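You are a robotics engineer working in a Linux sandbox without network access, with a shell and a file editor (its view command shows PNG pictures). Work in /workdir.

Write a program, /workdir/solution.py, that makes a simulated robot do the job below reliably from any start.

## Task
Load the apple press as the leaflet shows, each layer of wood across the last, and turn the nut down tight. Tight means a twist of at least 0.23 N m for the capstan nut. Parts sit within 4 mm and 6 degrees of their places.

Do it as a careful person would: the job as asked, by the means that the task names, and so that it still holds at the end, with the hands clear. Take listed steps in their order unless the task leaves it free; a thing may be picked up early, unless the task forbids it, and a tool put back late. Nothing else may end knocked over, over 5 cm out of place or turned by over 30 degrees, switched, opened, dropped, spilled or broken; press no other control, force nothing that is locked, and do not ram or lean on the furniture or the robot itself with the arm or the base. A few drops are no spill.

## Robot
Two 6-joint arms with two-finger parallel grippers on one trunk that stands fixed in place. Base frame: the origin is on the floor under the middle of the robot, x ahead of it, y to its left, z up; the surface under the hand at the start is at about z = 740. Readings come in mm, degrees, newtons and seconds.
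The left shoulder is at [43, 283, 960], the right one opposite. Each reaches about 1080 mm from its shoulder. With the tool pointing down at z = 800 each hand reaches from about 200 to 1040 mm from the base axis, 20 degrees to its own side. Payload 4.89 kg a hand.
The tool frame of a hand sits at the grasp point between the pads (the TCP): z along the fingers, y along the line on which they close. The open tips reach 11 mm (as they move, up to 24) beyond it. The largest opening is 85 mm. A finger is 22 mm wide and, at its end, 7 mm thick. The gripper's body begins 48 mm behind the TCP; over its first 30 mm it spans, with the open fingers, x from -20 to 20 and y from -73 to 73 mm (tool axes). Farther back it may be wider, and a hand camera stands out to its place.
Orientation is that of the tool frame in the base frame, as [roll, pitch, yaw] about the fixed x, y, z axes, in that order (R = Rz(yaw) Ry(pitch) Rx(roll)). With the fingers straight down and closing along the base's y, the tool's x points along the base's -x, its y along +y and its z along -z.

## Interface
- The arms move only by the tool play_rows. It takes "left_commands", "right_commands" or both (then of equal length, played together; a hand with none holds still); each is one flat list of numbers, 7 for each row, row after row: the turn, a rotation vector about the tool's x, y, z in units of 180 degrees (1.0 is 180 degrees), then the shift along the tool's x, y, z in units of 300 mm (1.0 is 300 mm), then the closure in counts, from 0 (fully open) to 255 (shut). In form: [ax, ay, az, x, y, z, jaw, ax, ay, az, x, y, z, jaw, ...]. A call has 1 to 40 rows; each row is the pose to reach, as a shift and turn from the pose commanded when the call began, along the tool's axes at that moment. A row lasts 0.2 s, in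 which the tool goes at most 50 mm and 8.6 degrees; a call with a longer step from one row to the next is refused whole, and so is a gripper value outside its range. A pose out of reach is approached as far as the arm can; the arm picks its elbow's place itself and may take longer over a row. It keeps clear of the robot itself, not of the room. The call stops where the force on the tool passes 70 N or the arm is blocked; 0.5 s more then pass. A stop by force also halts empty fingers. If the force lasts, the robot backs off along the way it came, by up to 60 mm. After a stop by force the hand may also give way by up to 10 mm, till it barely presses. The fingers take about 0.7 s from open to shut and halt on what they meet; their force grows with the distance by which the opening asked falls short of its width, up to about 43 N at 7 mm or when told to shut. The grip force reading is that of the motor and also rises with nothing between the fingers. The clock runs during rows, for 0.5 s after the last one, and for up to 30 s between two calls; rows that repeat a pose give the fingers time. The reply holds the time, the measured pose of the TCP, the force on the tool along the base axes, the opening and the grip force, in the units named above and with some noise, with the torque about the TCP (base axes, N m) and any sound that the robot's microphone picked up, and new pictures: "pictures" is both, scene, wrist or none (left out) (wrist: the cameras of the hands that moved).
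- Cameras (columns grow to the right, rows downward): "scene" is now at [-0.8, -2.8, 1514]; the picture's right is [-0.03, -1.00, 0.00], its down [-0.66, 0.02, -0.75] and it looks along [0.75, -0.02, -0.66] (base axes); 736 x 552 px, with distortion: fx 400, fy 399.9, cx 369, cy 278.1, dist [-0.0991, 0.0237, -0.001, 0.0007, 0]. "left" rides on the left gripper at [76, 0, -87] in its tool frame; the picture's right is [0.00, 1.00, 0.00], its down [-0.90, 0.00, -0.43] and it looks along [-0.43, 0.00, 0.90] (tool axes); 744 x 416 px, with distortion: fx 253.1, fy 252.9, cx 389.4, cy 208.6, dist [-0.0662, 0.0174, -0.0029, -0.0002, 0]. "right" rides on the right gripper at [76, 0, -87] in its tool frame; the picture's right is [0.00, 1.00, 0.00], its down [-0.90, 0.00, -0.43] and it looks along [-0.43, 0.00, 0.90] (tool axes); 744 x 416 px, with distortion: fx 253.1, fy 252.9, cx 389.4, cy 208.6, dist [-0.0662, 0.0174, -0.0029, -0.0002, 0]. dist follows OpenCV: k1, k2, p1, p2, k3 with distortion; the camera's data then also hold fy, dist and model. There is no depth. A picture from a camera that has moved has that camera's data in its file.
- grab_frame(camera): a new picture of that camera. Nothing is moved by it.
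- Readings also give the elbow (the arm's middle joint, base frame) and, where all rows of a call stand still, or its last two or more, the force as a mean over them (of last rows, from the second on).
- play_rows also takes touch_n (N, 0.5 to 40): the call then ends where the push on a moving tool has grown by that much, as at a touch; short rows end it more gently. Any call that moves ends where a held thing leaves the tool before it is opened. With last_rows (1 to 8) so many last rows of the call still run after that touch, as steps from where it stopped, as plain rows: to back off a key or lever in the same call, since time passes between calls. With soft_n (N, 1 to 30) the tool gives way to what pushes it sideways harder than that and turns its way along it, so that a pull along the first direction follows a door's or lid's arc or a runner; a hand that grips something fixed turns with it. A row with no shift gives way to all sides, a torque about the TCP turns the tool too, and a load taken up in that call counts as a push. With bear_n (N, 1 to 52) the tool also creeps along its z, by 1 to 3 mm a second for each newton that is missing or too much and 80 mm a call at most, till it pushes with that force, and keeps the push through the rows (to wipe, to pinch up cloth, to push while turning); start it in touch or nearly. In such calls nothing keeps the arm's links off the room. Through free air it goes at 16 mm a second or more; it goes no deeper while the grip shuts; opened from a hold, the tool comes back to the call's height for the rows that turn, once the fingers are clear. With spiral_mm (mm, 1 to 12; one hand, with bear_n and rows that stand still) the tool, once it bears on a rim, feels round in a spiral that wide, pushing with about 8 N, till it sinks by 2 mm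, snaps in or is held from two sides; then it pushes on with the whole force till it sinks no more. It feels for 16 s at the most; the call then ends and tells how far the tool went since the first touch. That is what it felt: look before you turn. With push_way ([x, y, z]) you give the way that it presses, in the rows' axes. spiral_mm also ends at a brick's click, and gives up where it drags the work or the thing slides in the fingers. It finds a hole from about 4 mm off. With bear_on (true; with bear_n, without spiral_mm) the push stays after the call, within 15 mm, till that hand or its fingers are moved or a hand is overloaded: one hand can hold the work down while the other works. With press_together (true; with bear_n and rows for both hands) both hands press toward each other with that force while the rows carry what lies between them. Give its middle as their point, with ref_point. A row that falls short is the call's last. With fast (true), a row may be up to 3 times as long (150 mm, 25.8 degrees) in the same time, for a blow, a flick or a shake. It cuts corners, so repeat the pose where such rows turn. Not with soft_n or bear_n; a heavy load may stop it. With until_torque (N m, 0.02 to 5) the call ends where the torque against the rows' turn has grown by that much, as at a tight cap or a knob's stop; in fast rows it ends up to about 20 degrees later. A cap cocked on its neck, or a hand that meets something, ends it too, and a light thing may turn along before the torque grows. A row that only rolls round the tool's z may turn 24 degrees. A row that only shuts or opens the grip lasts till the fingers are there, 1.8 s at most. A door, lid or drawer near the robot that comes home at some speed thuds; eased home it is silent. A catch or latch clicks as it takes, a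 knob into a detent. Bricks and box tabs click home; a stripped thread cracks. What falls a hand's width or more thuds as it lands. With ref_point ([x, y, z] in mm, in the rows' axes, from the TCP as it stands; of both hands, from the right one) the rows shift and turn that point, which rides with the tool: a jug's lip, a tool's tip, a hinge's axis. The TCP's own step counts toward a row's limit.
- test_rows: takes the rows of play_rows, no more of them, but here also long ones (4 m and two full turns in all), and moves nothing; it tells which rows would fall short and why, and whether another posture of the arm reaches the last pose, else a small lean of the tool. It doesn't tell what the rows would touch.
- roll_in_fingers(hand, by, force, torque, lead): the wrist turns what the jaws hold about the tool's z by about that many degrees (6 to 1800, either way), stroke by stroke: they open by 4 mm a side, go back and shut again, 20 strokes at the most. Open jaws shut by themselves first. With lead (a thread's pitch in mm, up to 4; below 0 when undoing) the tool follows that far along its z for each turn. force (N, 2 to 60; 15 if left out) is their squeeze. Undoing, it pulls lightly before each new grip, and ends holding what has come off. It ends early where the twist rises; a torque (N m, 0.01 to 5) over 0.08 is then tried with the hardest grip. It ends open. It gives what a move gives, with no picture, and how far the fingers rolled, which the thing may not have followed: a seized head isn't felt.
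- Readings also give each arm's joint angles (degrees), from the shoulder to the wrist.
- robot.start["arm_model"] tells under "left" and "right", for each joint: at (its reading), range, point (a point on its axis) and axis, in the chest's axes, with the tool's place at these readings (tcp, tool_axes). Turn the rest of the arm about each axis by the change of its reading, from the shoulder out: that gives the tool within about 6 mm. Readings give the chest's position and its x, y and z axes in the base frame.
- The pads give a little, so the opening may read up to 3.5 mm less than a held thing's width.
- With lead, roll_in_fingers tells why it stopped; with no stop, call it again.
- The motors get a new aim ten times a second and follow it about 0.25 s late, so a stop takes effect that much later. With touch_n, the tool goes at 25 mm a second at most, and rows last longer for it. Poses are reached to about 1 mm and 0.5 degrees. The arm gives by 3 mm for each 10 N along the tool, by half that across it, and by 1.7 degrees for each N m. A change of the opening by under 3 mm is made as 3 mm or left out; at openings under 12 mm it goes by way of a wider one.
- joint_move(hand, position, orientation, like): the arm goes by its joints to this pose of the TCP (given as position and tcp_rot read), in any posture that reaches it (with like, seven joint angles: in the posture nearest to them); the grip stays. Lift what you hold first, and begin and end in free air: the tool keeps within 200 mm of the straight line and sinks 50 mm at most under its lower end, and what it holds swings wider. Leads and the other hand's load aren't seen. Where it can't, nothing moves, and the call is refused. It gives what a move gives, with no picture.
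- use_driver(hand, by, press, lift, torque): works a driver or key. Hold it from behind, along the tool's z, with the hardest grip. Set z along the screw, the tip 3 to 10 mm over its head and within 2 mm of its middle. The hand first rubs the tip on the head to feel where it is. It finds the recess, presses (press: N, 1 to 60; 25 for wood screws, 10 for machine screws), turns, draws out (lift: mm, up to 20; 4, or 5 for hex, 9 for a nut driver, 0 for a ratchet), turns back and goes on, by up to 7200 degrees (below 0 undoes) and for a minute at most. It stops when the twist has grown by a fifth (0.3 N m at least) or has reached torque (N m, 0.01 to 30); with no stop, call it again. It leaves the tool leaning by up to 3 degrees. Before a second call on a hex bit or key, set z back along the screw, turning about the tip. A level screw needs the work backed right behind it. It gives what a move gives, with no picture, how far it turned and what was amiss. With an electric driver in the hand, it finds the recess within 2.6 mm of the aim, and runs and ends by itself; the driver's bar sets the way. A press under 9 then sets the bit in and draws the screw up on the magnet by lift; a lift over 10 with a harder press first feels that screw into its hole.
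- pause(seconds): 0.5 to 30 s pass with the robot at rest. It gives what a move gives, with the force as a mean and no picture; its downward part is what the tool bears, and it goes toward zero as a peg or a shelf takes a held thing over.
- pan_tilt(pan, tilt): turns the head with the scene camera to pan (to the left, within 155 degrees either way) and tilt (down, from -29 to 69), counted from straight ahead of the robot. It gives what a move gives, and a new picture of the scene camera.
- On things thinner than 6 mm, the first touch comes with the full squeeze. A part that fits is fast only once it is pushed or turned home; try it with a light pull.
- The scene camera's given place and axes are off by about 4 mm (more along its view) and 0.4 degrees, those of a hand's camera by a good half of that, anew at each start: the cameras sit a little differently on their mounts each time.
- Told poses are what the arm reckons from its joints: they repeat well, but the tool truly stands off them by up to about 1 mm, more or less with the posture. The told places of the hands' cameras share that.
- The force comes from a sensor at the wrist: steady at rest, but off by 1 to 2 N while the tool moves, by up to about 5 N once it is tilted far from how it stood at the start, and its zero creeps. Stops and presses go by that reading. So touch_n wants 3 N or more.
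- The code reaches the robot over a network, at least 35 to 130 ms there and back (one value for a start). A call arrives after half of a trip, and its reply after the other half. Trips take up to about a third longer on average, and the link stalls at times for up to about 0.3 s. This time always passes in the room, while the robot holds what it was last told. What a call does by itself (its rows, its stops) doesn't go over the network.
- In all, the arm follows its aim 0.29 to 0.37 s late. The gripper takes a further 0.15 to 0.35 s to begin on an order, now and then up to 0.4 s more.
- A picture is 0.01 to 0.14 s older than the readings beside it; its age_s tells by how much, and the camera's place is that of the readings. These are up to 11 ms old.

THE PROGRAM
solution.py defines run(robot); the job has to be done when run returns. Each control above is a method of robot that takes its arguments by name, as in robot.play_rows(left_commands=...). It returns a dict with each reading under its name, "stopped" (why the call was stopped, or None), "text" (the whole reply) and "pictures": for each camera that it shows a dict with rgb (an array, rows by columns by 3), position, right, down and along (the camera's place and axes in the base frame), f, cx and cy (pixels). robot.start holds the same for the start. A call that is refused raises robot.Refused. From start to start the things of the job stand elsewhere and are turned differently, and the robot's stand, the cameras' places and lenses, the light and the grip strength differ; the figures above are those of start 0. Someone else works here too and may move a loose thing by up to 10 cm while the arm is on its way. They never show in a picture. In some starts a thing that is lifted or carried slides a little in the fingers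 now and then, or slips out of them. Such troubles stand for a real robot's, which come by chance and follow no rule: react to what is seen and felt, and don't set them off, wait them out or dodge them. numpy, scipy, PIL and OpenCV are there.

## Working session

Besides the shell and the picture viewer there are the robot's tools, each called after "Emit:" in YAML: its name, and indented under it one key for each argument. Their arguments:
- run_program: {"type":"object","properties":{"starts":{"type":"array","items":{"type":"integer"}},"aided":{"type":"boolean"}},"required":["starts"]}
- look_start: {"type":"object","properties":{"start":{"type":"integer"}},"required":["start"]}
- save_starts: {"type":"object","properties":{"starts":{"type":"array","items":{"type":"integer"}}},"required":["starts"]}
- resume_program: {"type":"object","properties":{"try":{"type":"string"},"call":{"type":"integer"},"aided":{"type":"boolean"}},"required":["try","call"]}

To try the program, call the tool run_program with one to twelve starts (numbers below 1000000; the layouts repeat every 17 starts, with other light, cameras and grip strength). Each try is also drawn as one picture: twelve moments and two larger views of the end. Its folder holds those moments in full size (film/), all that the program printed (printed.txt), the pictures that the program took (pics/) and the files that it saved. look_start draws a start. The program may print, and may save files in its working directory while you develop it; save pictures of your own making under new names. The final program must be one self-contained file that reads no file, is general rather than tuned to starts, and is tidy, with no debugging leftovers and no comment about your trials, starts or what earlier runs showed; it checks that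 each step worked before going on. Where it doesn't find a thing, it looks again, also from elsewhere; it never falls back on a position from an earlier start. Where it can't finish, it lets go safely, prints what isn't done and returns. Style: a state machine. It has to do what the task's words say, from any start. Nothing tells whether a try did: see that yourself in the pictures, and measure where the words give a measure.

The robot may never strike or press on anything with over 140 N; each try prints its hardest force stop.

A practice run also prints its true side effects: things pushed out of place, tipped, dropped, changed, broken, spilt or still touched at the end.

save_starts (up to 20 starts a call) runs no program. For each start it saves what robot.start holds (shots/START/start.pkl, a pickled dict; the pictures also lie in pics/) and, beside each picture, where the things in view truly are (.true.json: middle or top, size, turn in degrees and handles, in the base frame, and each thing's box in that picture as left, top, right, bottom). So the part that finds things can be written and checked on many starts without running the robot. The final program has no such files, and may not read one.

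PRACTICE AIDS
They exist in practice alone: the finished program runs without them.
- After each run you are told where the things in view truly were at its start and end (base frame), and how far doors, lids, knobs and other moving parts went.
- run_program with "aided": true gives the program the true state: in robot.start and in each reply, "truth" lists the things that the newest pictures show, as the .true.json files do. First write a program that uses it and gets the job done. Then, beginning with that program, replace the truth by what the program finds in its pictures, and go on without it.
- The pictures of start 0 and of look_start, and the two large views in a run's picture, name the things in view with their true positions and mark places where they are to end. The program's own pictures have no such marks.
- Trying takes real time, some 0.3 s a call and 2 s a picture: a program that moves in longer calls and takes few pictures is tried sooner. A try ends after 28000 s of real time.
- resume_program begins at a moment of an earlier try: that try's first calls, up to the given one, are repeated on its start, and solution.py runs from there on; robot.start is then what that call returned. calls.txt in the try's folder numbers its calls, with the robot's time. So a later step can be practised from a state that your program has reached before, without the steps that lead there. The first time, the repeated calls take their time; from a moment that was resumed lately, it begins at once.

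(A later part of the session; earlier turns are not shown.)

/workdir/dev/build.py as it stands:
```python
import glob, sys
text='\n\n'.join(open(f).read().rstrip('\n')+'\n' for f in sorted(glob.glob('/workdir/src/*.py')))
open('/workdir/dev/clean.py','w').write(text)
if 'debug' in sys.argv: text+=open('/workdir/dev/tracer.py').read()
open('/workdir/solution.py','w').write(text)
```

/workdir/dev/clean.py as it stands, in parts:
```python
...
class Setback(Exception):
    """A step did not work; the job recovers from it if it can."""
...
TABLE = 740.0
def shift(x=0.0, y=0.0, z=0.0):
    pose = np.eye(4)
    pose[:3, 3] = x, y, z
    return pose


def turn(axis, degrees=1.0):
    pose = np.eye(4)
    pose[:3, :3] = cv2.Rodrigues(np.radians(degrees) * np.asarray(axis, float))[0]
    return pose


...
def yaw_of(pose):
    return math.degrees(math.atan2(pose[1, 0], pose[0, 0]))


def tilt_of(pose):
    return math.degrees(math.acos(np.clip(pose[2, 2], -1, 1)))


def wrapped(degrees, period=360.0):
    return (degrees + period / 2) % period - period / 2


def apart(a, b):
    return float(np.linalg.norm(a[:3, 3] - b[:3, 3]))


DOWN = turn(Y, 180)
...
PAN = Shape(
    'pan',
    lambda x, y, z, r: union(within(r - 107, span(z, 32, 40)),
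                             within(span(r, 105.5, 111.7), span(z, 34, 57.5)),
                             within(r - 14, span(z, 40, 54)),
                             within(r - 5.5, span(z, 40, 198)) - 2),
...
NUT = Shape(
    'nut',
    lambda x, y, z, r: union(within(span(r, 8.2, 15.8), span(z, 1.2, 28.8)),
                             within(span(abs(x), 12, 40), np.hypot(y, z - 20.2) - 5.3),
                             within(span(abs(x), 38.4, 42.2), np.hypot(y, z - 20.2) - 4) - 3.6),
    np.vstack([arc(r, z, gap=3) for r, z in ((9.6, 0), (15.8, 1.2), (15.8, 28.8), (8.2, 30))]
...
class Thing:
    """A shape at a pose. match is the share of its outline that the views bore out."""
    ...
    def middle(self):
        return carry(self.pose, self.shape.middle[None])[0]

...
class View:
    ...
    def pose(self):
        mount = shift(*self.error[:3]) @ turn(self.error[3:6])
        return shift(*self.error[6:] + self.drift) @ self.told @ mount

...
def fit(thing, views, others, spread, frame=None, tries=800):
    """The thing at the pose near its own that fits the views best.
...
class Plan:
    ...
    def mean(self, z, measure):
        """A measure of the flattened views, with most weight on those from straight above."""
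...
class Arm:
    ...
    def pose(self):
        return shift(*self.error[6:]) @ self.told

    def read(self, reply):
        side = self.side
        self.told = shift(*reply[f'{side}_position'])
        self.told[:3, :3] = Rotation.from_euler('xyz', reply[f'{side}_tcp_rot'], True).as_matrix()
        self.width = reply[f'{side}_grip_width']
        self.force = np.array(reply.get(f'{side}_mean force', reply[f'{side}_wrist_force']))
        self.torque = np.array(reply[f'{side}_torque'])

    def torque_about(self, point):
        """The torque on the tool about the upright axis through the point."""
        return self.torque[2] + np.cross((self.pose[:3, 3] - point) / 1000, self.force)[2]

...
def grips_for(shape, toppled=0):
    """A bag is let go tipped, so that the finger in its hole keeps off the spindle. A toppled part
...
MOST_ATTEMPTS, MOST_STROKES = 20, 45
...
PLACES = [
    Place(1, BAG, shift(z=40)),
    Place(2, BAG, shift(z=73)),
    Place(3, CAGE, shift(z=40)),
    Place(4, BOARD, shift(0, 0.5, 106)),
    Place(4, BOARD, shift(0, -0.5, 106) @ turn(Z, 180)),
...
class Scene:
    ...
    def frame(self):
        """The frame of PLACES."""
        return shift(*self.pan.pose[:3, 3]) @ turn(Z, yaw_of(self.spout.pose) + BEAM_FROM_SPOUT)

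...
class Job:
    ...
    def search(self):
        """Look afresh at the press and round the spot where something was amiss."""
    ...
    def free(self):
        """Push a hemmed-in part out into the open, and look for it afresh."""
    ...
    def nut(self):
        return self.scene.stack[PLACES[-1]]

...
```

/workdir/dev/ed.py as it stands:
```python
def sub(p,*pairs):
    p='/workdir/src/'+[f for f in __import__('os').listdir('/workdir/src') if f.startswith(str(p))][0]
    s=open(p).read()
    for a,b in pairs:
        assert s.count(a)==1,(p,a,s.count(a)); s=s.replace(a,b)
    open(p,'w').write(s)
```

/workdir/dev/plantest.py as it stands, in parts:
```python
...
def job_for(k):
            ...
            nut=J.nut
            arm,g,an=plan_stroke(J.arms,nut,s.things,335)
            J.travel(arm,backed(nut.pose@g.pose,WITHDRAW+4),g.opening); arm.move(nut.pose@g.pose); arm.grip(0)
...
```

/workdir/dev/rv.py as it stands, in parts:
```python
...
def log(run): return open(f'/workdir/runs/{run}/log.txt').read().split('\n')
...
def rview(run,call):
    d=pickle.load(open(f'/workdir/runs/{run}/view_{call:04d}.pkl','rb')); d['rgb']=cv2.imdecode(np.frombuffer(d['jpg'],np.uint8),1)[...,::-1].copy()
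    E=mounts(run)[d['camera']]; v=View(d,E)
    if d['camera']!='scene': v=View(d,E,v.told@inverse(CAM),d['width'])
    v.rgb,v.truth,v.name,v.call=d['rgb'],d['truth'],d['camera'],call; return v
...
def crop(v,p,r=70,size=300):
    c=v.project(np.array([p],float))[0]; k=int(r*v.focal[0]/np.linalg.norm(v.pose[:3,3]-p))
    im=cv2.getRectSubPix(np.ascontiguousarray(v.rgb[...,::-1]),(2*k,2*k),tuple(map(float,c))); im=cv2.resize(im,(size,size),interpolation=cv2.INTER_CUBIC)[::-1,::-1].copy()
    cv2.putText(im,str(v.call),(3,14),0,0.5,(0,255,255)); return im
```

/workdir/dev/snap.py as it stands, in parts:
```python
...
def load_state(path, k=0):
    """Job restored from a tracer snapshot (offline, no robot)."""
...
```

```bash
cd /workdir && export OMP_NUM_THREADS=1 OPENBLAS_NUM_THREADS=1 && PYTHONPATH=dev python3 - <<'E'
from ed import sub
sub(50,('''        """The torque on the tool about the upright axis through the point."""
        return self.torque[2] + np.cross((self.pose[:3, 3] - point) / 1000, self.force)[2]
''','''        """The mean torque on the resting tool about the upright axis through the point."""
        torques = []
        for _ in range(4):
            self.read(self.robot.pause(seconds=0.5))
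            torques.append(self.torque + np.cross((self.pose[:3, 3] - point) / 1000, self.force))
        return np.mean(torques, axis=0)[2]
'''),
('''        self.opening, self.idle_torque = self.width, 0.0
''','''        self.opening = self.width
'''))
sub(60,('''OVER_SPINDLE = TABLE + PAN.height
''','''OVER_SPINDLE = TABLE + PAN.height
HUB_SLIP = 38.0  # how far fingers that slip on the nut's hub turn before they bear on its arms
'''),
('''def plan_stroke(arms, nut, things, wanted):
    """The arm, grip and angle with which the nut can be turned farthest clockwise in one go."""
    grips = [grip for grip in grips_for(NUT) if not grip.askew]
    angles = np.arange(-5, wanted + 10, 5)
''','''def plan_stroke(arms, nut, things, seated):
    """The arm, grip and angle with which the nut can be turned farthest clockwise in one go.

    For a seated nut, a stroke that would end before slipping fingers drive its arms comes last.
    """
    grips = [grip for grip in grips_for(NUT) if not grip.askew]
    angles = np.arange(-5, 130 if seated else 345, 5)
'''),
('''            if count > 6:
                cost = 25 * grip.cost + 2 * strain + apart(arm.pose, nut.pose) / 5
                options.append((cost - angles[count - 2], arm, grip, angles[count - 2]))
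''','''            angle = angles[count - 2]
            short = seated and angle < wrapped(yaw_of(grip.pose), NUT.period) + HUB_SLIP + 15
            cost = 25 * grip.cost + 2 * strain + apart(arm.pose, nut.pose) / 5 - angle
            if count > 6:
                options.append(((short, cost), arm, grip, angle))
'''))
sub(70,('MOST_ATTEMPTS, MOST_STROKES = 20, 45','MOST_ATTEMPTS, MOST_STROKES = 20, 60'),
('''    def grip_nut(self, wanted):
        """Take the nut for a stroke of up to the wanted angle. Gives the angle that is free."""
        scene, nut, self.suspect = self.scene, self.nut, self.nut.middle
        arm, grip, _ = plan_stroke(self.arms, nut, scene.things, wanted)
''','''    def reach_nut(self, seated):
        """Put the open fingers round the nut for a stroke. Gives the angle that is free."""
        scene, nut, self.suspect = self.scene, self.nut, self.nut.middle
        arm, grip, _ = plan_stroke(self.arms, nut, scene.things, seated)
'''),
('''        _, grip, angle = plan_stroke([arm], nut, scene.things, wanted)
''','''        _, grip, angle = plan_stroke([arm], nut, scene.things, seated)
'''),
('''        arm.idle_torque = arm.torque_about(scene.pan.middle)
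        arm.grip(0)
        if abs(arm.width - grip.width) > 3.5:
            raise Setback('the nut is not between the fingers')
        return angle

    def turn_nut(self, angle, press=0.0, rests=0, **options):
''','''        return angle

    def grip_nut(self):
        self.arm.grip(0)
        if abs(self.arm.width - grips_for(NUT)[0].width) > 3.5:
            raise Setback('the nut is not between the fingers')

    def turn_nut(self, angle, press=0.0, **options):
'''),
('''[1:].tolist() + [angle] * rests
''','''[1:]
'''),
('''        angle = self.grip_nut(335)
''','''        angle = self.reach_nut(seated=False)
        self.grip_nut()
'''),
('''        free_angle = self.grip_nut(120)
        for _ in range(int(free_angle / 2.5)):
            self.turn_nut(2.5, rests=5)
            twist = self.arm.torque_about(self.scene.pan.middle) - self.arm.idle_torque
''','''        free_angle = self.reach_nut(seated=True)
        idle_torque = self.arm.torque_about(self.scene.pan.middle)
        self.grip_nut()
        for _ in range(int(free_angle / 2.5)):
            self.turn_nut(2.5)
            twist = self.arm.torque_about(self.scene.pan.middle) - idle_torque
'''))
E
sed -i 's/plan_stroke(J.arms,nut,s.things,335)/plan_stroke(J.arms,nut,s.things,False)/' dev/plantest.py
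python3 dev/build.py debug; awk 'length>100' src/*.py; sed -n 35,62p dev/tracer.py
cat > w/t39.py <<'E'
import sys; sys.path.insert(0,'/workdir/dev')
from plantest import *
for k in (6,13,0):
    J=job_for(k); s=J.scene
    for pl in PLACES: s.stack[pl]=Thing(pl.shape,s.frame@pl.pose)
    s.loose=[]; nut=J.nut; row=[]
    J.arms[1].told=shift(*s.pan.pose[:2,3],995)@DOWN
    for yaw in range(0,180,10):
        nut.pose=shift(*s.pan.pose[:2,3],921)@turn(Z,yaw)
        a,g,an=plan_stroke(J.arms,nut,s.things,True); row.append('%s%d/%d/%d'%(a.side[0],round(wrapped(yaw_of(g.pose),180)),round(180-tilt_of(g.pose)),an))
    print(k,*row)
E
python3 w/t39.py
```

```text
class _Robot:
    def __init__(s, robot): s._r = robot; s.start = robot.start; s.Refused = robot.Refused
    def __getattr__(s, name):
        f = getattr(s._r, name)
        def call(**kw):
            _S['calls'] += 1
            try: r = _dropping(f, kw) if name == 'play_rows' else f(**kw)
            except s.Refused as e:
                say(f"  #{_S['calls']} {name} REFUSED {e}"); raise
            if r.get('pictures') and 'truth' in r: _S['truth'] = r['truth']['things'] if isinstance(r['truth'], dict) else r['truth']
            for _cam, _pic in (r.get('pictures') or {}).items():
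                _d = {k: (np.asarray(v).tolist() if k != 'model' else v) for k, v in _pic.items() if k != 'rgb'}
                _d['jpg'] = cv2.imencode('.jpg', _pic['rgb'][..., 2::-1], [1, 96, cv2.IMWRITE_JPEG_SAMPLING_FACTOR, cv2.IMWRITE_JPEG_SAMPLING_FACTOR_444])[1].tobytes()
                _d.update(truth=_S['truth'], camera=_cam, width=_S.get('w' + _cam, 85))
                _pickle.dump(_d, open(f"view_{_S['calls']:04d}.pkl", 'wb'))
            for _h in ('left', 'right'):
                if _h + '_grip_width' in r: _S['w' + _h] = r[_h + '_grip_width']
            side = next((h for h in ('left', 'right') if h + '_commands' in kw or kw.get('camera') == h or kw.get('hand') == h), None)
            opts = {k: v for k, v in kw.items() if 'commands' not in k and k != 'pictures'}
            n = len(kw.get(f'{side}_commands', [])) // 7
            line = f"  #{_S['calls']} t{r.get('t', 0):.0f} {name[:4]} {n or ''} {opts or ''}"
            if side and name != 'grab_frame':
                line += f" {side[0]} {r[side + '_position']} {r[side + '_tcp_rot']} w{r[side + '_grip_width']} F{r.get(side + '_mean force', r[side + '_wrist_force'])} T{r[side + '_torque']}"
            extra = [l for l in r['text'].split('\n') if not l.startswith(('t:', 'left_', 'right_', 'chest', 'head', 'left joint', 'right joint', 'picture', 'truth', 'stops so far')) and l.strip()]
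            if name != 'grab_frame' and extra: line += ' !! ' + ' / '.join(extra)[:300]
            say(line)
            return r
        return call
6 r0/22/55 r14/12/75 r14/12/85 r14/12/95 r14/12/105 r14/12/115 r0/12/110 r0/12/120 r0/12/120 r0/12/120 r0/12/120 r-14/12/120 r-28/12/120 r-28/12/120 l0/22/55 l0/22/65 l14/12/75 l14/12/85
13 r0/0/120 r0/0/120 r0/0/120 r0/0/120 r0/0/120 r0/0/120 r0/0/120 r0/0/120 r0/0/120 r0/0/120 r0/0/120 r0/0/120 r0/0/120 r0/0/120 r0/0/120 r0/0/120 r0/0/120 r0/0/120
0 r0/0/120 r0/0/120 r0/0/120 r0/0/120 r0/0/120 r0/0/120 r0/0/120 r0/0/120 r0/0/120 r0/0/120 r0/0/120 r0/0/120 r0/0/120 r0/0/120 r0/0/120 r0/0/120 r0/0/120 r0/0/120
```

Emit:
run_program:
  starts: [108,65]
  aided: true

```text
start 108: the program ran to its end; ended at 1164 s after 599 calls; force stops 0; side effects: none; picture: runs/029_start108/film.png
truly, at the start (base frame, mm): apple press pan middle [855.0, -30.0, 840.0], turned -94.0 degrees; slatted cage middle [868.0, 362.0, 792.0], turned 5.0 degrees; pomace bag middle [757.0, 177.0, 766.0], turned 85.0 degrees; pomace bag middle [898.0, -382.0, 766.0], turned -88.0 degrees; half-moon board middle [706.0, 370.0, 763.0], turned 57.0 degrees; press block middle [896.0, -202.0, 761.0], turned -88.0 degrees; half-moon board middle [967.0, 166.0, 763.0], turned 28.0 degrees; press block middle [899.0, -262.0, 761.0], turned -88.0 degrees; cross beam middle [769.0, -245.0, 760.0], turned -91.0 degrees; iron washer middle [797.0, -392.0, 753.0], turned 7.0 degrees; capstan nut middle [660.0, -362.0, 755.0], turned 38.0 degrees; cage board middle [830.0, 260.0, 745.0], turned -90.0 degrees
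truly, at the end (base frame, mm): apple press pan middle [855.0, -30.0, 840.0], turned -94.0 degrees; slatted cage middle [854.0, -29.0, 822.0], turned -78.0 degrees; pomace bag middle [855.0, -29.0, 796.0], turned -35.0 degrees; half-moon board middle [822.0, -27.0, 859.0], turned 86.0 degrees; press block middle [857.0, 0.0, 883.0], turned -94.0 degrees; half-moon board middle [886.0, -32.0, 859.0], turned -94.0 degrees; press block middle [853.0, -60.0, 883.0], turned -94.0 degrees; cross beam middle [854.0, -30.0, 904.0], turned 86.0 degrees; iron washer middle [854.0, -30.0, 917.0], turned -70.0 degrees; capstan nut middle [855.0, -30.0, 936.0], turned -3.0 degrees
The bag is in its place.
The bag is in its place.
The cage is in its place.
The half-moon board is in its place.
The half-moon board is in its place.
The block is in its place.
The block is in its place.
The beam is in its place.
The washer is in its place.
The nut is in its place.
The nut is tight, at 0.32 N m.
The press is loaded and tight.

start 65: the program ran to its end; ended at 2471 s after 1012 calls; force stops 0; side effects: none; picture: runs/029_start65/film.png
truly, at the start (base frame, mm): apple press pan middle [770.0, 27.0, 840.0], turned -84.0 degrees; slatted cage middle [807.0, 403.0, 792.0], turned -93.0 degrees; pomace bag middle [652.0, 237.0, 766.0], turned -91.0 degrees; pomace bag middle [800.0, -334.0, 766.0], turned -90.0 degrees; half-moon board middle [581.0, 389.0, 762.0], turned -58.0 degrees; press block middle [861.0, -145.0, 761.0], turned -64.0 degrees; half-moon board middle [805.0, 216.0, 763.0], turned 179.0 degrees; press block middle [762.0, -193.0, 761.0], turned -164.0 degrees; cross beam middle [700.0, -194.0, 760.0], turned -90.0 degrees; iron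 washer middle [673.0, -326.0, 759.0], turned 96.0 degrees; capstan nut middle [615.0, -165.0, 765.0], turned -161.0 degrees; block board middle [725.0, -264.0, 749.0], turned -90.0 degrees; cage board middle [730.0, 308.0, 745.0], turned -91.0 degrees
truly, at the end (base frame, mm): apple press pan middle [769.0, 23.0, 840.0], turned -87.0 degrees; slatted cage middle [769.0, 23.0, 822.0], turned -120.0 degrees; pomace bag middle [770.0, 22.0, 829.0], turned -149.0 degrees; pomace bag middle [769.0, 20.0, 796.0], turned -27.0 degrees; half-moon board middle [801.0, 25.0, 859.0], turned -87.0 degrees; press block middle [766.0, 52.0, 883.0], turned -87.0 degrees; half-moon board middle [736.0, 22.0, 859.0], turned 92.0 degrees; press block middle [770.0, -6.0, 883.0], turned 93.0 degrees; cross beam middle [769.0, 23.0, 904.0], turned 93.0 degrees; iron washer middle [769.0, 23.0, 917.0], turned 151.0 degrees; capstan nut middle [769.0, 23.0, 936.0], turned 60.0 degrees
The bag is in its place.
The bag is in its place.
carry: the cage has slid too far in the fingers
carry: the cage has slid too far in the fingers
set_aside: stopped in row 18 (left hand): the held thing left the tool; the commanded pose is now the measured one
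The cage is in its place.
The half-moon board is in its place.
The half-moon board is in its place.
The block is in its place.
The block is in its place.
The beam is in its place.
The washer is in its place.
The nut is in its place.
tighten: the nut is not seen on the spindle
search: a nut is not found
survey: a washer is not found
survey: a nut is not found
survey: a nut is not found
survey: a nut is not found
survey: a nut is not found
survey: a nut is not found
survey: a bag is not found
survey: a bag is not found
survey: a bag is not found
survey: a bag is not found
survey: a bag is not found
survey: a bag is not found
survey: a bag is not found
survey: a bag is not found
survey: a bag is not found
survey: a bag is not found
survey: a bag is not found
survey: a bag is not found
Not done: placing a bag, placing a bag, placing a cage, placing a half-moon board, placing a half-moon board, placing a block, placing a block, placing a beam, placing a washer, placing a nut, tightening the nut.
```

```bash
cd /workdir && f=runs/029_start65/log.txt; n=$(grep -n "not seen on the spindle" $f | head -1 | cut -d: -f1); sed -n "$((n-48)),$((n+48))p" $f | cut -c1-185 | grep -v "genexpr.*m0.[0-3]"
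```

```text
  #391 t919 play 7  r [769.3, 27.2, 982.0] [-179.4, 0.0, 39.1] w35.4 F[-0.1, -0.5, -0.6] T[0.08, -0.03, -0.01]
== SCREW at call 391
  #392 t924 play 20  r [769.1, 27.6, 983.5] [-179.7, 0.1, -161.4] w47.3 F[-0.1, -0.5, 0.1] T[0.08, -0.01, -0.01]
  #393 t929 play 21  r [769.8, 27.5, 985.3] [179.9, -0.2, -2.5] w47.3 F[-0.1, -0.6, -0.1] T[0.08, -0.02, -0.01]
  #394 t0 grab  {'camera': 'right'}
    fit[follow_press] pan n1 m0.59 moved [-0.8, 0.0, -0.0] [769.6, 26.6, 740.0] yaw -0.1 tilt 0.0 | ERR [0.6, -0.4, 0.0] dyaw 0.0 true tilt 0
    fit[<genexpr>] nut n1 m0.76 moved [-0.0, 0.2, 0.3] [769.4, 26.8, 921.3] yaw -140.9 tilt 0.6 | ERR [0.5, -0.2, -0.7] dyaw 0.1 true tilt 0
    fit[<genexpr>] nut n1 m0.76 moved [-0.1, 0.2, 0.3] [769.3, 26.8, 921.3] yaw -140.8 tilt 0.7 | ERR [0.5, -0.2, -0.7] dyaw 0.2 true tilt 0
    fit[<genexpr>] nut n1 m0.77 moved [-0.1, 0.2, 0.3] [769.3, 26.8, 921.3] yaw -140.6 tilt 0.8 | ERR [0.5, -0.2, -0.7] dyaw 0.4 true tilt 0
    fit[<genexpr>] nut n1 m0.55 moved [-0.1, 0.2, 0.2] [769.4, 26.8, 921.2] yaw -119.0 tilt 0.6 | ERR [0.5, -0.2, -0.8] dyaw 22.0 true tilt 0
    fit[<genexpr>] nut n1 m0.55 moved [0.1, 0.3, 0.4] [769.5, 26.9, 921.4] yaw -106.6 tilt 0.5 | ERR [0.6, -0.1, -0.6] dyaw 34.4 true tilt 0
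    fit[<genexpr>] nut n1 m0.52 moved [0.0, 0.2, 0.3] [769.5, 26.8, 921.3] yaw -98.6 tilt 0.5 | ERR [0.6, -0.2, -0.7] dyaw 42.4 true tilt 0
    fit[<genexpr>] nut n1 m0.50 moved [-0.0, 0.2, 0.2] [769.4, 26.8, 921.2] yaw -85.3 tilt 0.4 | ERR [0.6, -0.2, -0.8] dyaw 55.7 true tilt 0
    fit[<genexpr>] nut n1 m0.53 moved [-0.0, 0.2, 0.2] [769.4, 26.8, 921.2] yaw -73.6 tilt 0.5 | ERR [0.5, -0.2, -0.8] dyaw 67.4 true tilt 0
    fit[<genexpr>] nut n1 m0.53 moved [-0.1, 0.2, 0.1] [769.4, 26.8, 921.1] yaw -62.0 tilt 0.5 | ERR [0.5, -0.2, -0.9] dyaw 79.0 true tilt 0
    fit[<genexpr>] nut n1 m0.43 moved [-0.2, 0.3, -0.1] [769.3, 26.9, 920.9] yaw -40.2 tilt 0.5 | ERR [0.4, -0.1, -1.1] dyaw -79.2 true tilt 0
    fit[<genexpr>] nut n1 m0.41 moved [-0.1, 0.2, 0.1] [769.4, 26.7, 921.1] yaw -39.5 tilt 0.5 | ERR [0.5, -0.2, -0.9] dyaw -78.5 true tilt 0
    fit[<genexpr>] nut n1 m0.41 moved [-0.1, 0.2, 0.2] [769.4, 26.8, 921.2] yaw -5.9 tilt 0.4 | ERR [0.5, -0.2, -0.8] dyaw -44.9 true tilt 0
    fit[<genexpr>] nut n1 m0.40 moved [-0.1, 0.2, 0.1] [769.4, 26.8, 921.2] yaw 7.0 tilt 0.4 | ERR [0.5, -0.1, -0.8] dyaw -32.0 true tilt 0
    fit[<genexpr>] nut n1 m0.43 moved [-0.0, 0.2, 0.1] [769.5, 26.8, 921.2] yaw 16.7 tilt 0.4 | ERR [0.6, -0.2, -0.8] dyaw -22.3 true tilt 0
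  #395 t933 play 17  r [768.6, 28.0, 982.1] [-179.9, -0.3, -126.7] w47.3 F[-0.3, -0.5, -0.3] T[0.08, -0.05, 0.0]
  #396 t936 play 7 {'touch_n': 5.0} r [769.3, 27.7, 949.7] [179.8, 0.1, -126.6] w47.3 F[0.0, -0.2, 0.3] T[0.04, -0.01, -0.01]
  #397 t938 play 3  r [770.2, 27.0, 949.9] [-180.0, 0.3, -126.7] w32.0 F[3.26, -0.89, 1.24] T[0.09, -0.03, -0.04]
  #398 t943 play 21 {'until_torque': 0.13} r [770.1, 29.0, 948.9] [179.5, -0.1, 76.3] w30.3 F[15.9, 2.7, -0.4] T[0.05, -0.16, 0.11]
  #399 t944 play 5 {'until_torque': 0.13} r [770.4, 24.5, 949.1] [179.5, 0.3, 60.6] w30.3 F[2.3, -3.1, -0.4] T[0.03, -0.12, -0.11] !! stopped in row 4 (right hand): the torque grew by t
  #400 t946 play 3  r [770.4, 24.4, 949.1] [179.5, 0.4, 60.6] w35.4 F[-0.13, -0.12, -0.23] T[0.02, -0.02, 0.0]
  #401 t948 play 7  r [769.6, 26.6, 982.0] [179.5, 0.4, 60.6] w35.4 F[-0.2, -0.5, -0.8] T[0.07, -0.04, -0.01]
== TIGHTEN at call 401
  #402 t953 play 20  r [769.3, 27.2, 985.0] [179.9, 0.0, -141.2] w47.3 F[0.0, -0.1, -0.4] T[0.01, -0.01, -0.02]
  #403 t954 play 2  r [768.0, 28.4, 986.1] [179.9, 0.0, -133.0] w47.3 F[-0.2, -0.4, -0.4] T[0.05, -0.06, -0.02]
  #404 t0 grab  {'camera': 'right'}
    fit[follow_press] pan n1 m0.44 moved [2.2, 1.0, -0.0] [771.7, 27.6, 740.0] yaw -0.1 tilt 0.0 | ERR [2.7, 4.6, 0.0] dyaw 0.0 true tilt 0
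    fit[<genexpr>] nut n1 m0.49 moved [1.4, -2.2, -5.7] [773.0, 25.5, 915.6] yaw 60.2 tilt 0.7 | ERR [4.2, 2.4, -5.4] dyaw 0.2 true tilt 0
** SETBACK the nut is not seen on the spindle
== RECOVER at call 404
  #405 t957 play 3  r [768.0, 28.4, 986.0] [179.9, 0.0, -133.1] w52.0 F[-0.17, -0.47, -0.09] T[0.07, -0.04, -0.01]
  #406 t959 play 7  r [768.0, 28.5, 1017.6] [179.9, 0.0, -133.1] w52.0 F[-0.2, -0.3, -0.7] T[0.04, -0.05, -0.02]
== SEARCH at call 406
  #407 t961 play 2  r [741.1, 4.0, 1002.5] [-179.8, 0.3, -140.0] w85.3 F[-0.1, 0.1, -0.2] T[0.0, -0.03, -0.01]
  #408 t0 grab  {'camera': 'right'}
  #409 t966 play 21  r [767.0, 14.8, 1004.5] [-179.7, -11.8, 80.1] w85.3 F[-1.2, 0.0, -0.6] T[0.03, -0.21, -0.05]
  #410 t0 grab  {'camera': 'right'}
  #411 t971 play 22  r [778.7, -39.8, 993.4] [-179.7, 7.1, -123.1] w85.3 F[-0.9, -0.3, -0.1] T[0.05, -0.15, -0.01]
  #412 t973 play 7  r [784.1, -54.5, 989.8] [-179.9, 11.9, -80.1] w85.3 F[-0.7, 0.0, -0.3] T[0.01, -0.15, -0.03]
  #413 t0 grab  {'camera': 'right'}
    fit[follow_press] pan n1 m0.38 moved [1.1, -0.6, 0.0] [772.8, 27.0, 740.0] yaw -0.1 tilt 0.0 | ERR [3.8, 4.0, 0.0] dyaw 0.0 true tilt 0
    fit[follow_press] pan n1 m0.52 moved [1.9, -2.5, -0.0] [773.6, 25.0, 740.0] yaw -0.1 tilt 0.0 | ERR [4.6, 2.1, 0.0] dyaw 0.0 true tilt 0
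    fit[follow_press] pan n1 m0.69 moved [-2.0, -4.7, -0.0] [769.7, 22.9, 740.0] yaw -0.1 tilt 0.0 | ERR [0.7, -0.1, 0.0] dyaw 0.0 true tilt 0
    fit[refit] cage n3 m0.55 moved [-1.6, -0.7, 0.4] [771.7, 23.2, 780.4] yaw -37.4 tilt 1.5 | ERR [1.6, 0.0, 0.9] dyaw 0.0 true tilt 0
    fit[refit] half-moon board n3 m0.50 moved [-3.4, -2.1, -1.2] [767.1, 22.4, 844.5] yaw 94.0 tilt 0.6 | ERR [-0.2, -1.9, -1.2] dyaw 2.0 true tilt 0
    fit[refit] half-moon board n3 m0.51 moved [-3.6, -1.7, -2.8] [766.6, 22.6, 842.3] yaw 93.3 tilt 2.1 | ERR [-0.4, -1.4, -2.8] dyaw 1.3 true tilt 0
    fit[refit] block n3 m0.53 moved [-5.7, -1.3, 1.7] [769.1, -7.2, 873.7] yaw 3.3 tilt 0.9 | ERR [-0.9, -1.0, 1.7] dyaw 0.3 true tilt 0
    fit[refit] beam n3 m0.45 moved [-2.0, -2.0, -2.9] [769.6, 22.1, 891.2] yaw -85.9 tilt 1.2 | ERR [0.5, -1.1, -2.8] dyaw 1.1 true tilt 0
    fit[refit] nut n3 m0.41 moved [-2.9, -2.6, -1.9] [768.9, 21.4, 919.4] yaw 48.9 tilt 0.8 | ERR [-0.3, -1.6, -1.6] dyaw -11.1 true tilt 0
** SETBACK a nut is not found
== RECOVER at call 413
== SURVEY at call 413
  #414 t988 play 16  r [402.0, -561.0, 1150.5] [179.6, -0.1, -179.9] w85.3 F[-0.1, 0.1, -0.7] T[-0.01, -0.02, 0.0]
  #415 t989 play 2  r [398.7, -558.8, 1149.5] [-179.8, -0.2, -179.8] w85.3 F[0.0, -0.4, -0.1] T[0.07, -0.03, -0.01]
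  #416 t990 play 2  l [400.2, 560.5, 1150.2] [180.0, -0.1, -179.9] w84.7 F[-0.1, -0.7, -1.2] T[0.12, -0.03, -0.02]
  #417 t991 pan_  {'pan': 0, 'tilt': 42}
  #418 t994 play 7  l [449.5, 369.4, 1056.0] [180.0, 0.2, -140.1] w84.7 F[-0.1, -0.3, -1.2] T[0.03, 0.04, -0.02]
  #419 t0 grab  {'camera': 'left'}
  #420 t996 play 8  l [449.7, 90.4, 1056.2] [179.9, 0.2, -140.1] w84.7 F[0.5, -0.4, -0.6] T[0.05, 0.07, -0.03]
  #421 t0 grab  {'camera': 'left'}
  #422 t998 play 5  l [610.2, 90.3, 1055.1] [-179.8, -0.3, -140.1] w84.7 F[-0.6, -0.2, -1.0] T[0.01, -0.12, -0.01]
  #423 t0 grab  {'camera': 'left'}
  #424 t1003 play 20  l [670.3, 20.6, 1055.4] [-179.7, -0.2, 70.4] w84.7 F[0.1, 0.4, -0.5] T[-0.07, 0.02, -0.03]
  #425 t0 grab  {'camera': 'left'}
  #426 t1008 play 22  l [730.5, 89.8, 1055.6] [-170.6, 10.7, -139.4] w84.7 F[-0.5, -0.5, -1.0] T[0.03, -0.12, -0.05]
  #427 t0 grab  {'camera': 'left'}
  #428 t1011 play 8  l [729.2, 370.4, 1056.0] [-171.1, 10.6, -139.2] w84.7 F[0.6, -0.1, -1.2] T[-0.03, 0.04, -0.04]
  #429 t0 grab  {'camera': 'left'}
  #430 t1013 play 4  l [609.8, 369.9, 1055.3] [-179.9, 0.3, -140.1] w84.7 F[0.2, -0.6, -1.4] T[0.08, 0.03, -0.01]
  #431 t0 grab  {'camera': 'left'}
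  #432 t1015 play 8  l [399.5, 559.1, 1150.9] [-179.7, -0.2, -179.7] w84.7 F[-0.4, -0.8, -1.1] T[0.13, -0.07, -0.02]
  #433 t1018 play 7  r [449.2, -368.9, 1054.2] [180.0, 0.1, 140.1] w85.3 F[-0.5, -0.7, -0.2] T[0.13, -0.08, 0.0]
  #434 t0 grab  {'camera': 'right'}
  #435 t1020 play 8  r [449.7, -88.3, 1054.6] [-179.9, 0.2, 140.1] w85.3 F[-0.3, -1.1, -0.1] T[0.15, -0.07, -0.01]
  #436 t0 grab  {'camera': 'right'}
  #437 t1022 play 5  r [609.7, -90.7, 1054.8] [179.9, -0.3, 139.6] w85.3 F[-0.9, 0.1, -0.1] T[-0.01, -0.15, 0.0]
  #438 t0 grab  {'camera': 'right'}
```

```bash
cd /workdir && export OMP_NUM_THREADS=1 OPENBLAS_NUM_THREADS=1 && python3 - <<'E'
import re,glob,numpy as np
A=[];F=[]
for f in sorted(glob.glob('runs/02[3-9]*/log.txt')):
    for l in open(f):
        m=re.search(r'fit\[follow_press\] pan n\d m([\d.]+).*ERR (\[.*?\])',l)
        if m: A.append((float(m.group(1)),np.linalg.norm(eval(m.group(2))),f[5:16]))
        m=re.search(r"play (\d+) \{'until_torque.* F(\[.*?\])",l)
        if m: F.append(np.hypot(*eval(m.group(2))[:2]))
a=np.array([x[:2] for x in A]); ok=a[:,1]<3
print(len(a),'right',np.percentile(a[ok,0],[0,0.5,2,10,50]).round(2)); print([(m,round(e,1),r) for m,e,r in A if e>=3 or m<0.5])
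print('stroke force',np.percentile(F,[10,50,90,99,100]).round(1))
E
cat > w/t40.py <<'E'
import sys; sys.path.insert(0,'/workdir/dev')
from rv import *
run='029_start65'
job=load_state(f'runs/{run}/state_0401_TIGHTEN.pkl',14); s=job.scene
for c in (404,408,410,413):
    v=rview(run,c)
    print(c,[(round(p.match,2),p.middle[:2].round(1).tolist()) for p in (fit(s.pan,[v],s.things,(k,k,.05,.02,.02,.02)) for k in (2,4,6,9))])
cv2.imwrite('w/a.png',np.hstack([crop(rview(run,c),np.array([769,23,870.]),150,400) for c in (394,404,413)]))
E
python3 w/t40.py; grep -n "have\|SETBACK" runs/029_start65/log.txt | sed -n '/a nut is not found/,$p' | grep -v "slate\|rails\|leaflet\|cloth" | head -24 | cut -c1-140
```

```text
851 right [0.57 0.57 0.59 0.61 0.7 ]
[(0.44, np.float64(5.3), '029_start65'), (0.38, np.float64(5.5), '029_start65'), (0.52, np.float64(5.1), '029_start65')]
stroke force [ 3.2  9.1 16.2 19.8 23.4]
404 [(0.43, [772.0, 27.3]), (0.76, [770.0, 21.6]), (0.76, [770.1, 21.6]), (0.76, [770.1, 21.6])]
408 [(0.51, [773.7, 25.0]), (0.76, [769.9, 21.9]), (0.76, [769.9, 21.9]), (0.76, [769.8, 21.9])]
410 [(0.66, [768.5, 21.6]), (0.66, [768.5, 21.6]), (0.66, [768.5, 21.5]), (0.66, [768.5, 21.6])]
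413 [(0.73, [769.7, 22.8]), (0.73, [769.7, 22.6]), (0.74, [769.7, 22.6]), (0.74, [769.7, 22.6])]
969:** SETBACK a nut is not found
1010:** SETBACK a washer is not found
1051:** SETBACK a nut is not found
1092:** SETBACK a nut is not found
1133:** SETBACK a nut is not found
1174:** SETBACK a nut is not found
1215:** SETBACK a nut is not found
1255:** SETBACK a bag is not found
1298:** SETBACK a bag is not found
1335:** SETBACK a bag is not found
1373:** SETBACK a bag is not found
1412:** SETBACK a bag is not found
1451:** SETBACK a bag is not found
1489:** SETBACK a bag is not found
1530:** SETBACK a bag is not found
1567:** SETBACK a bag is not found
1606:** SETBACK a bag is not found
1645:** SETBACK a bag is not found
1685:** SETBACK a bag is not found
```

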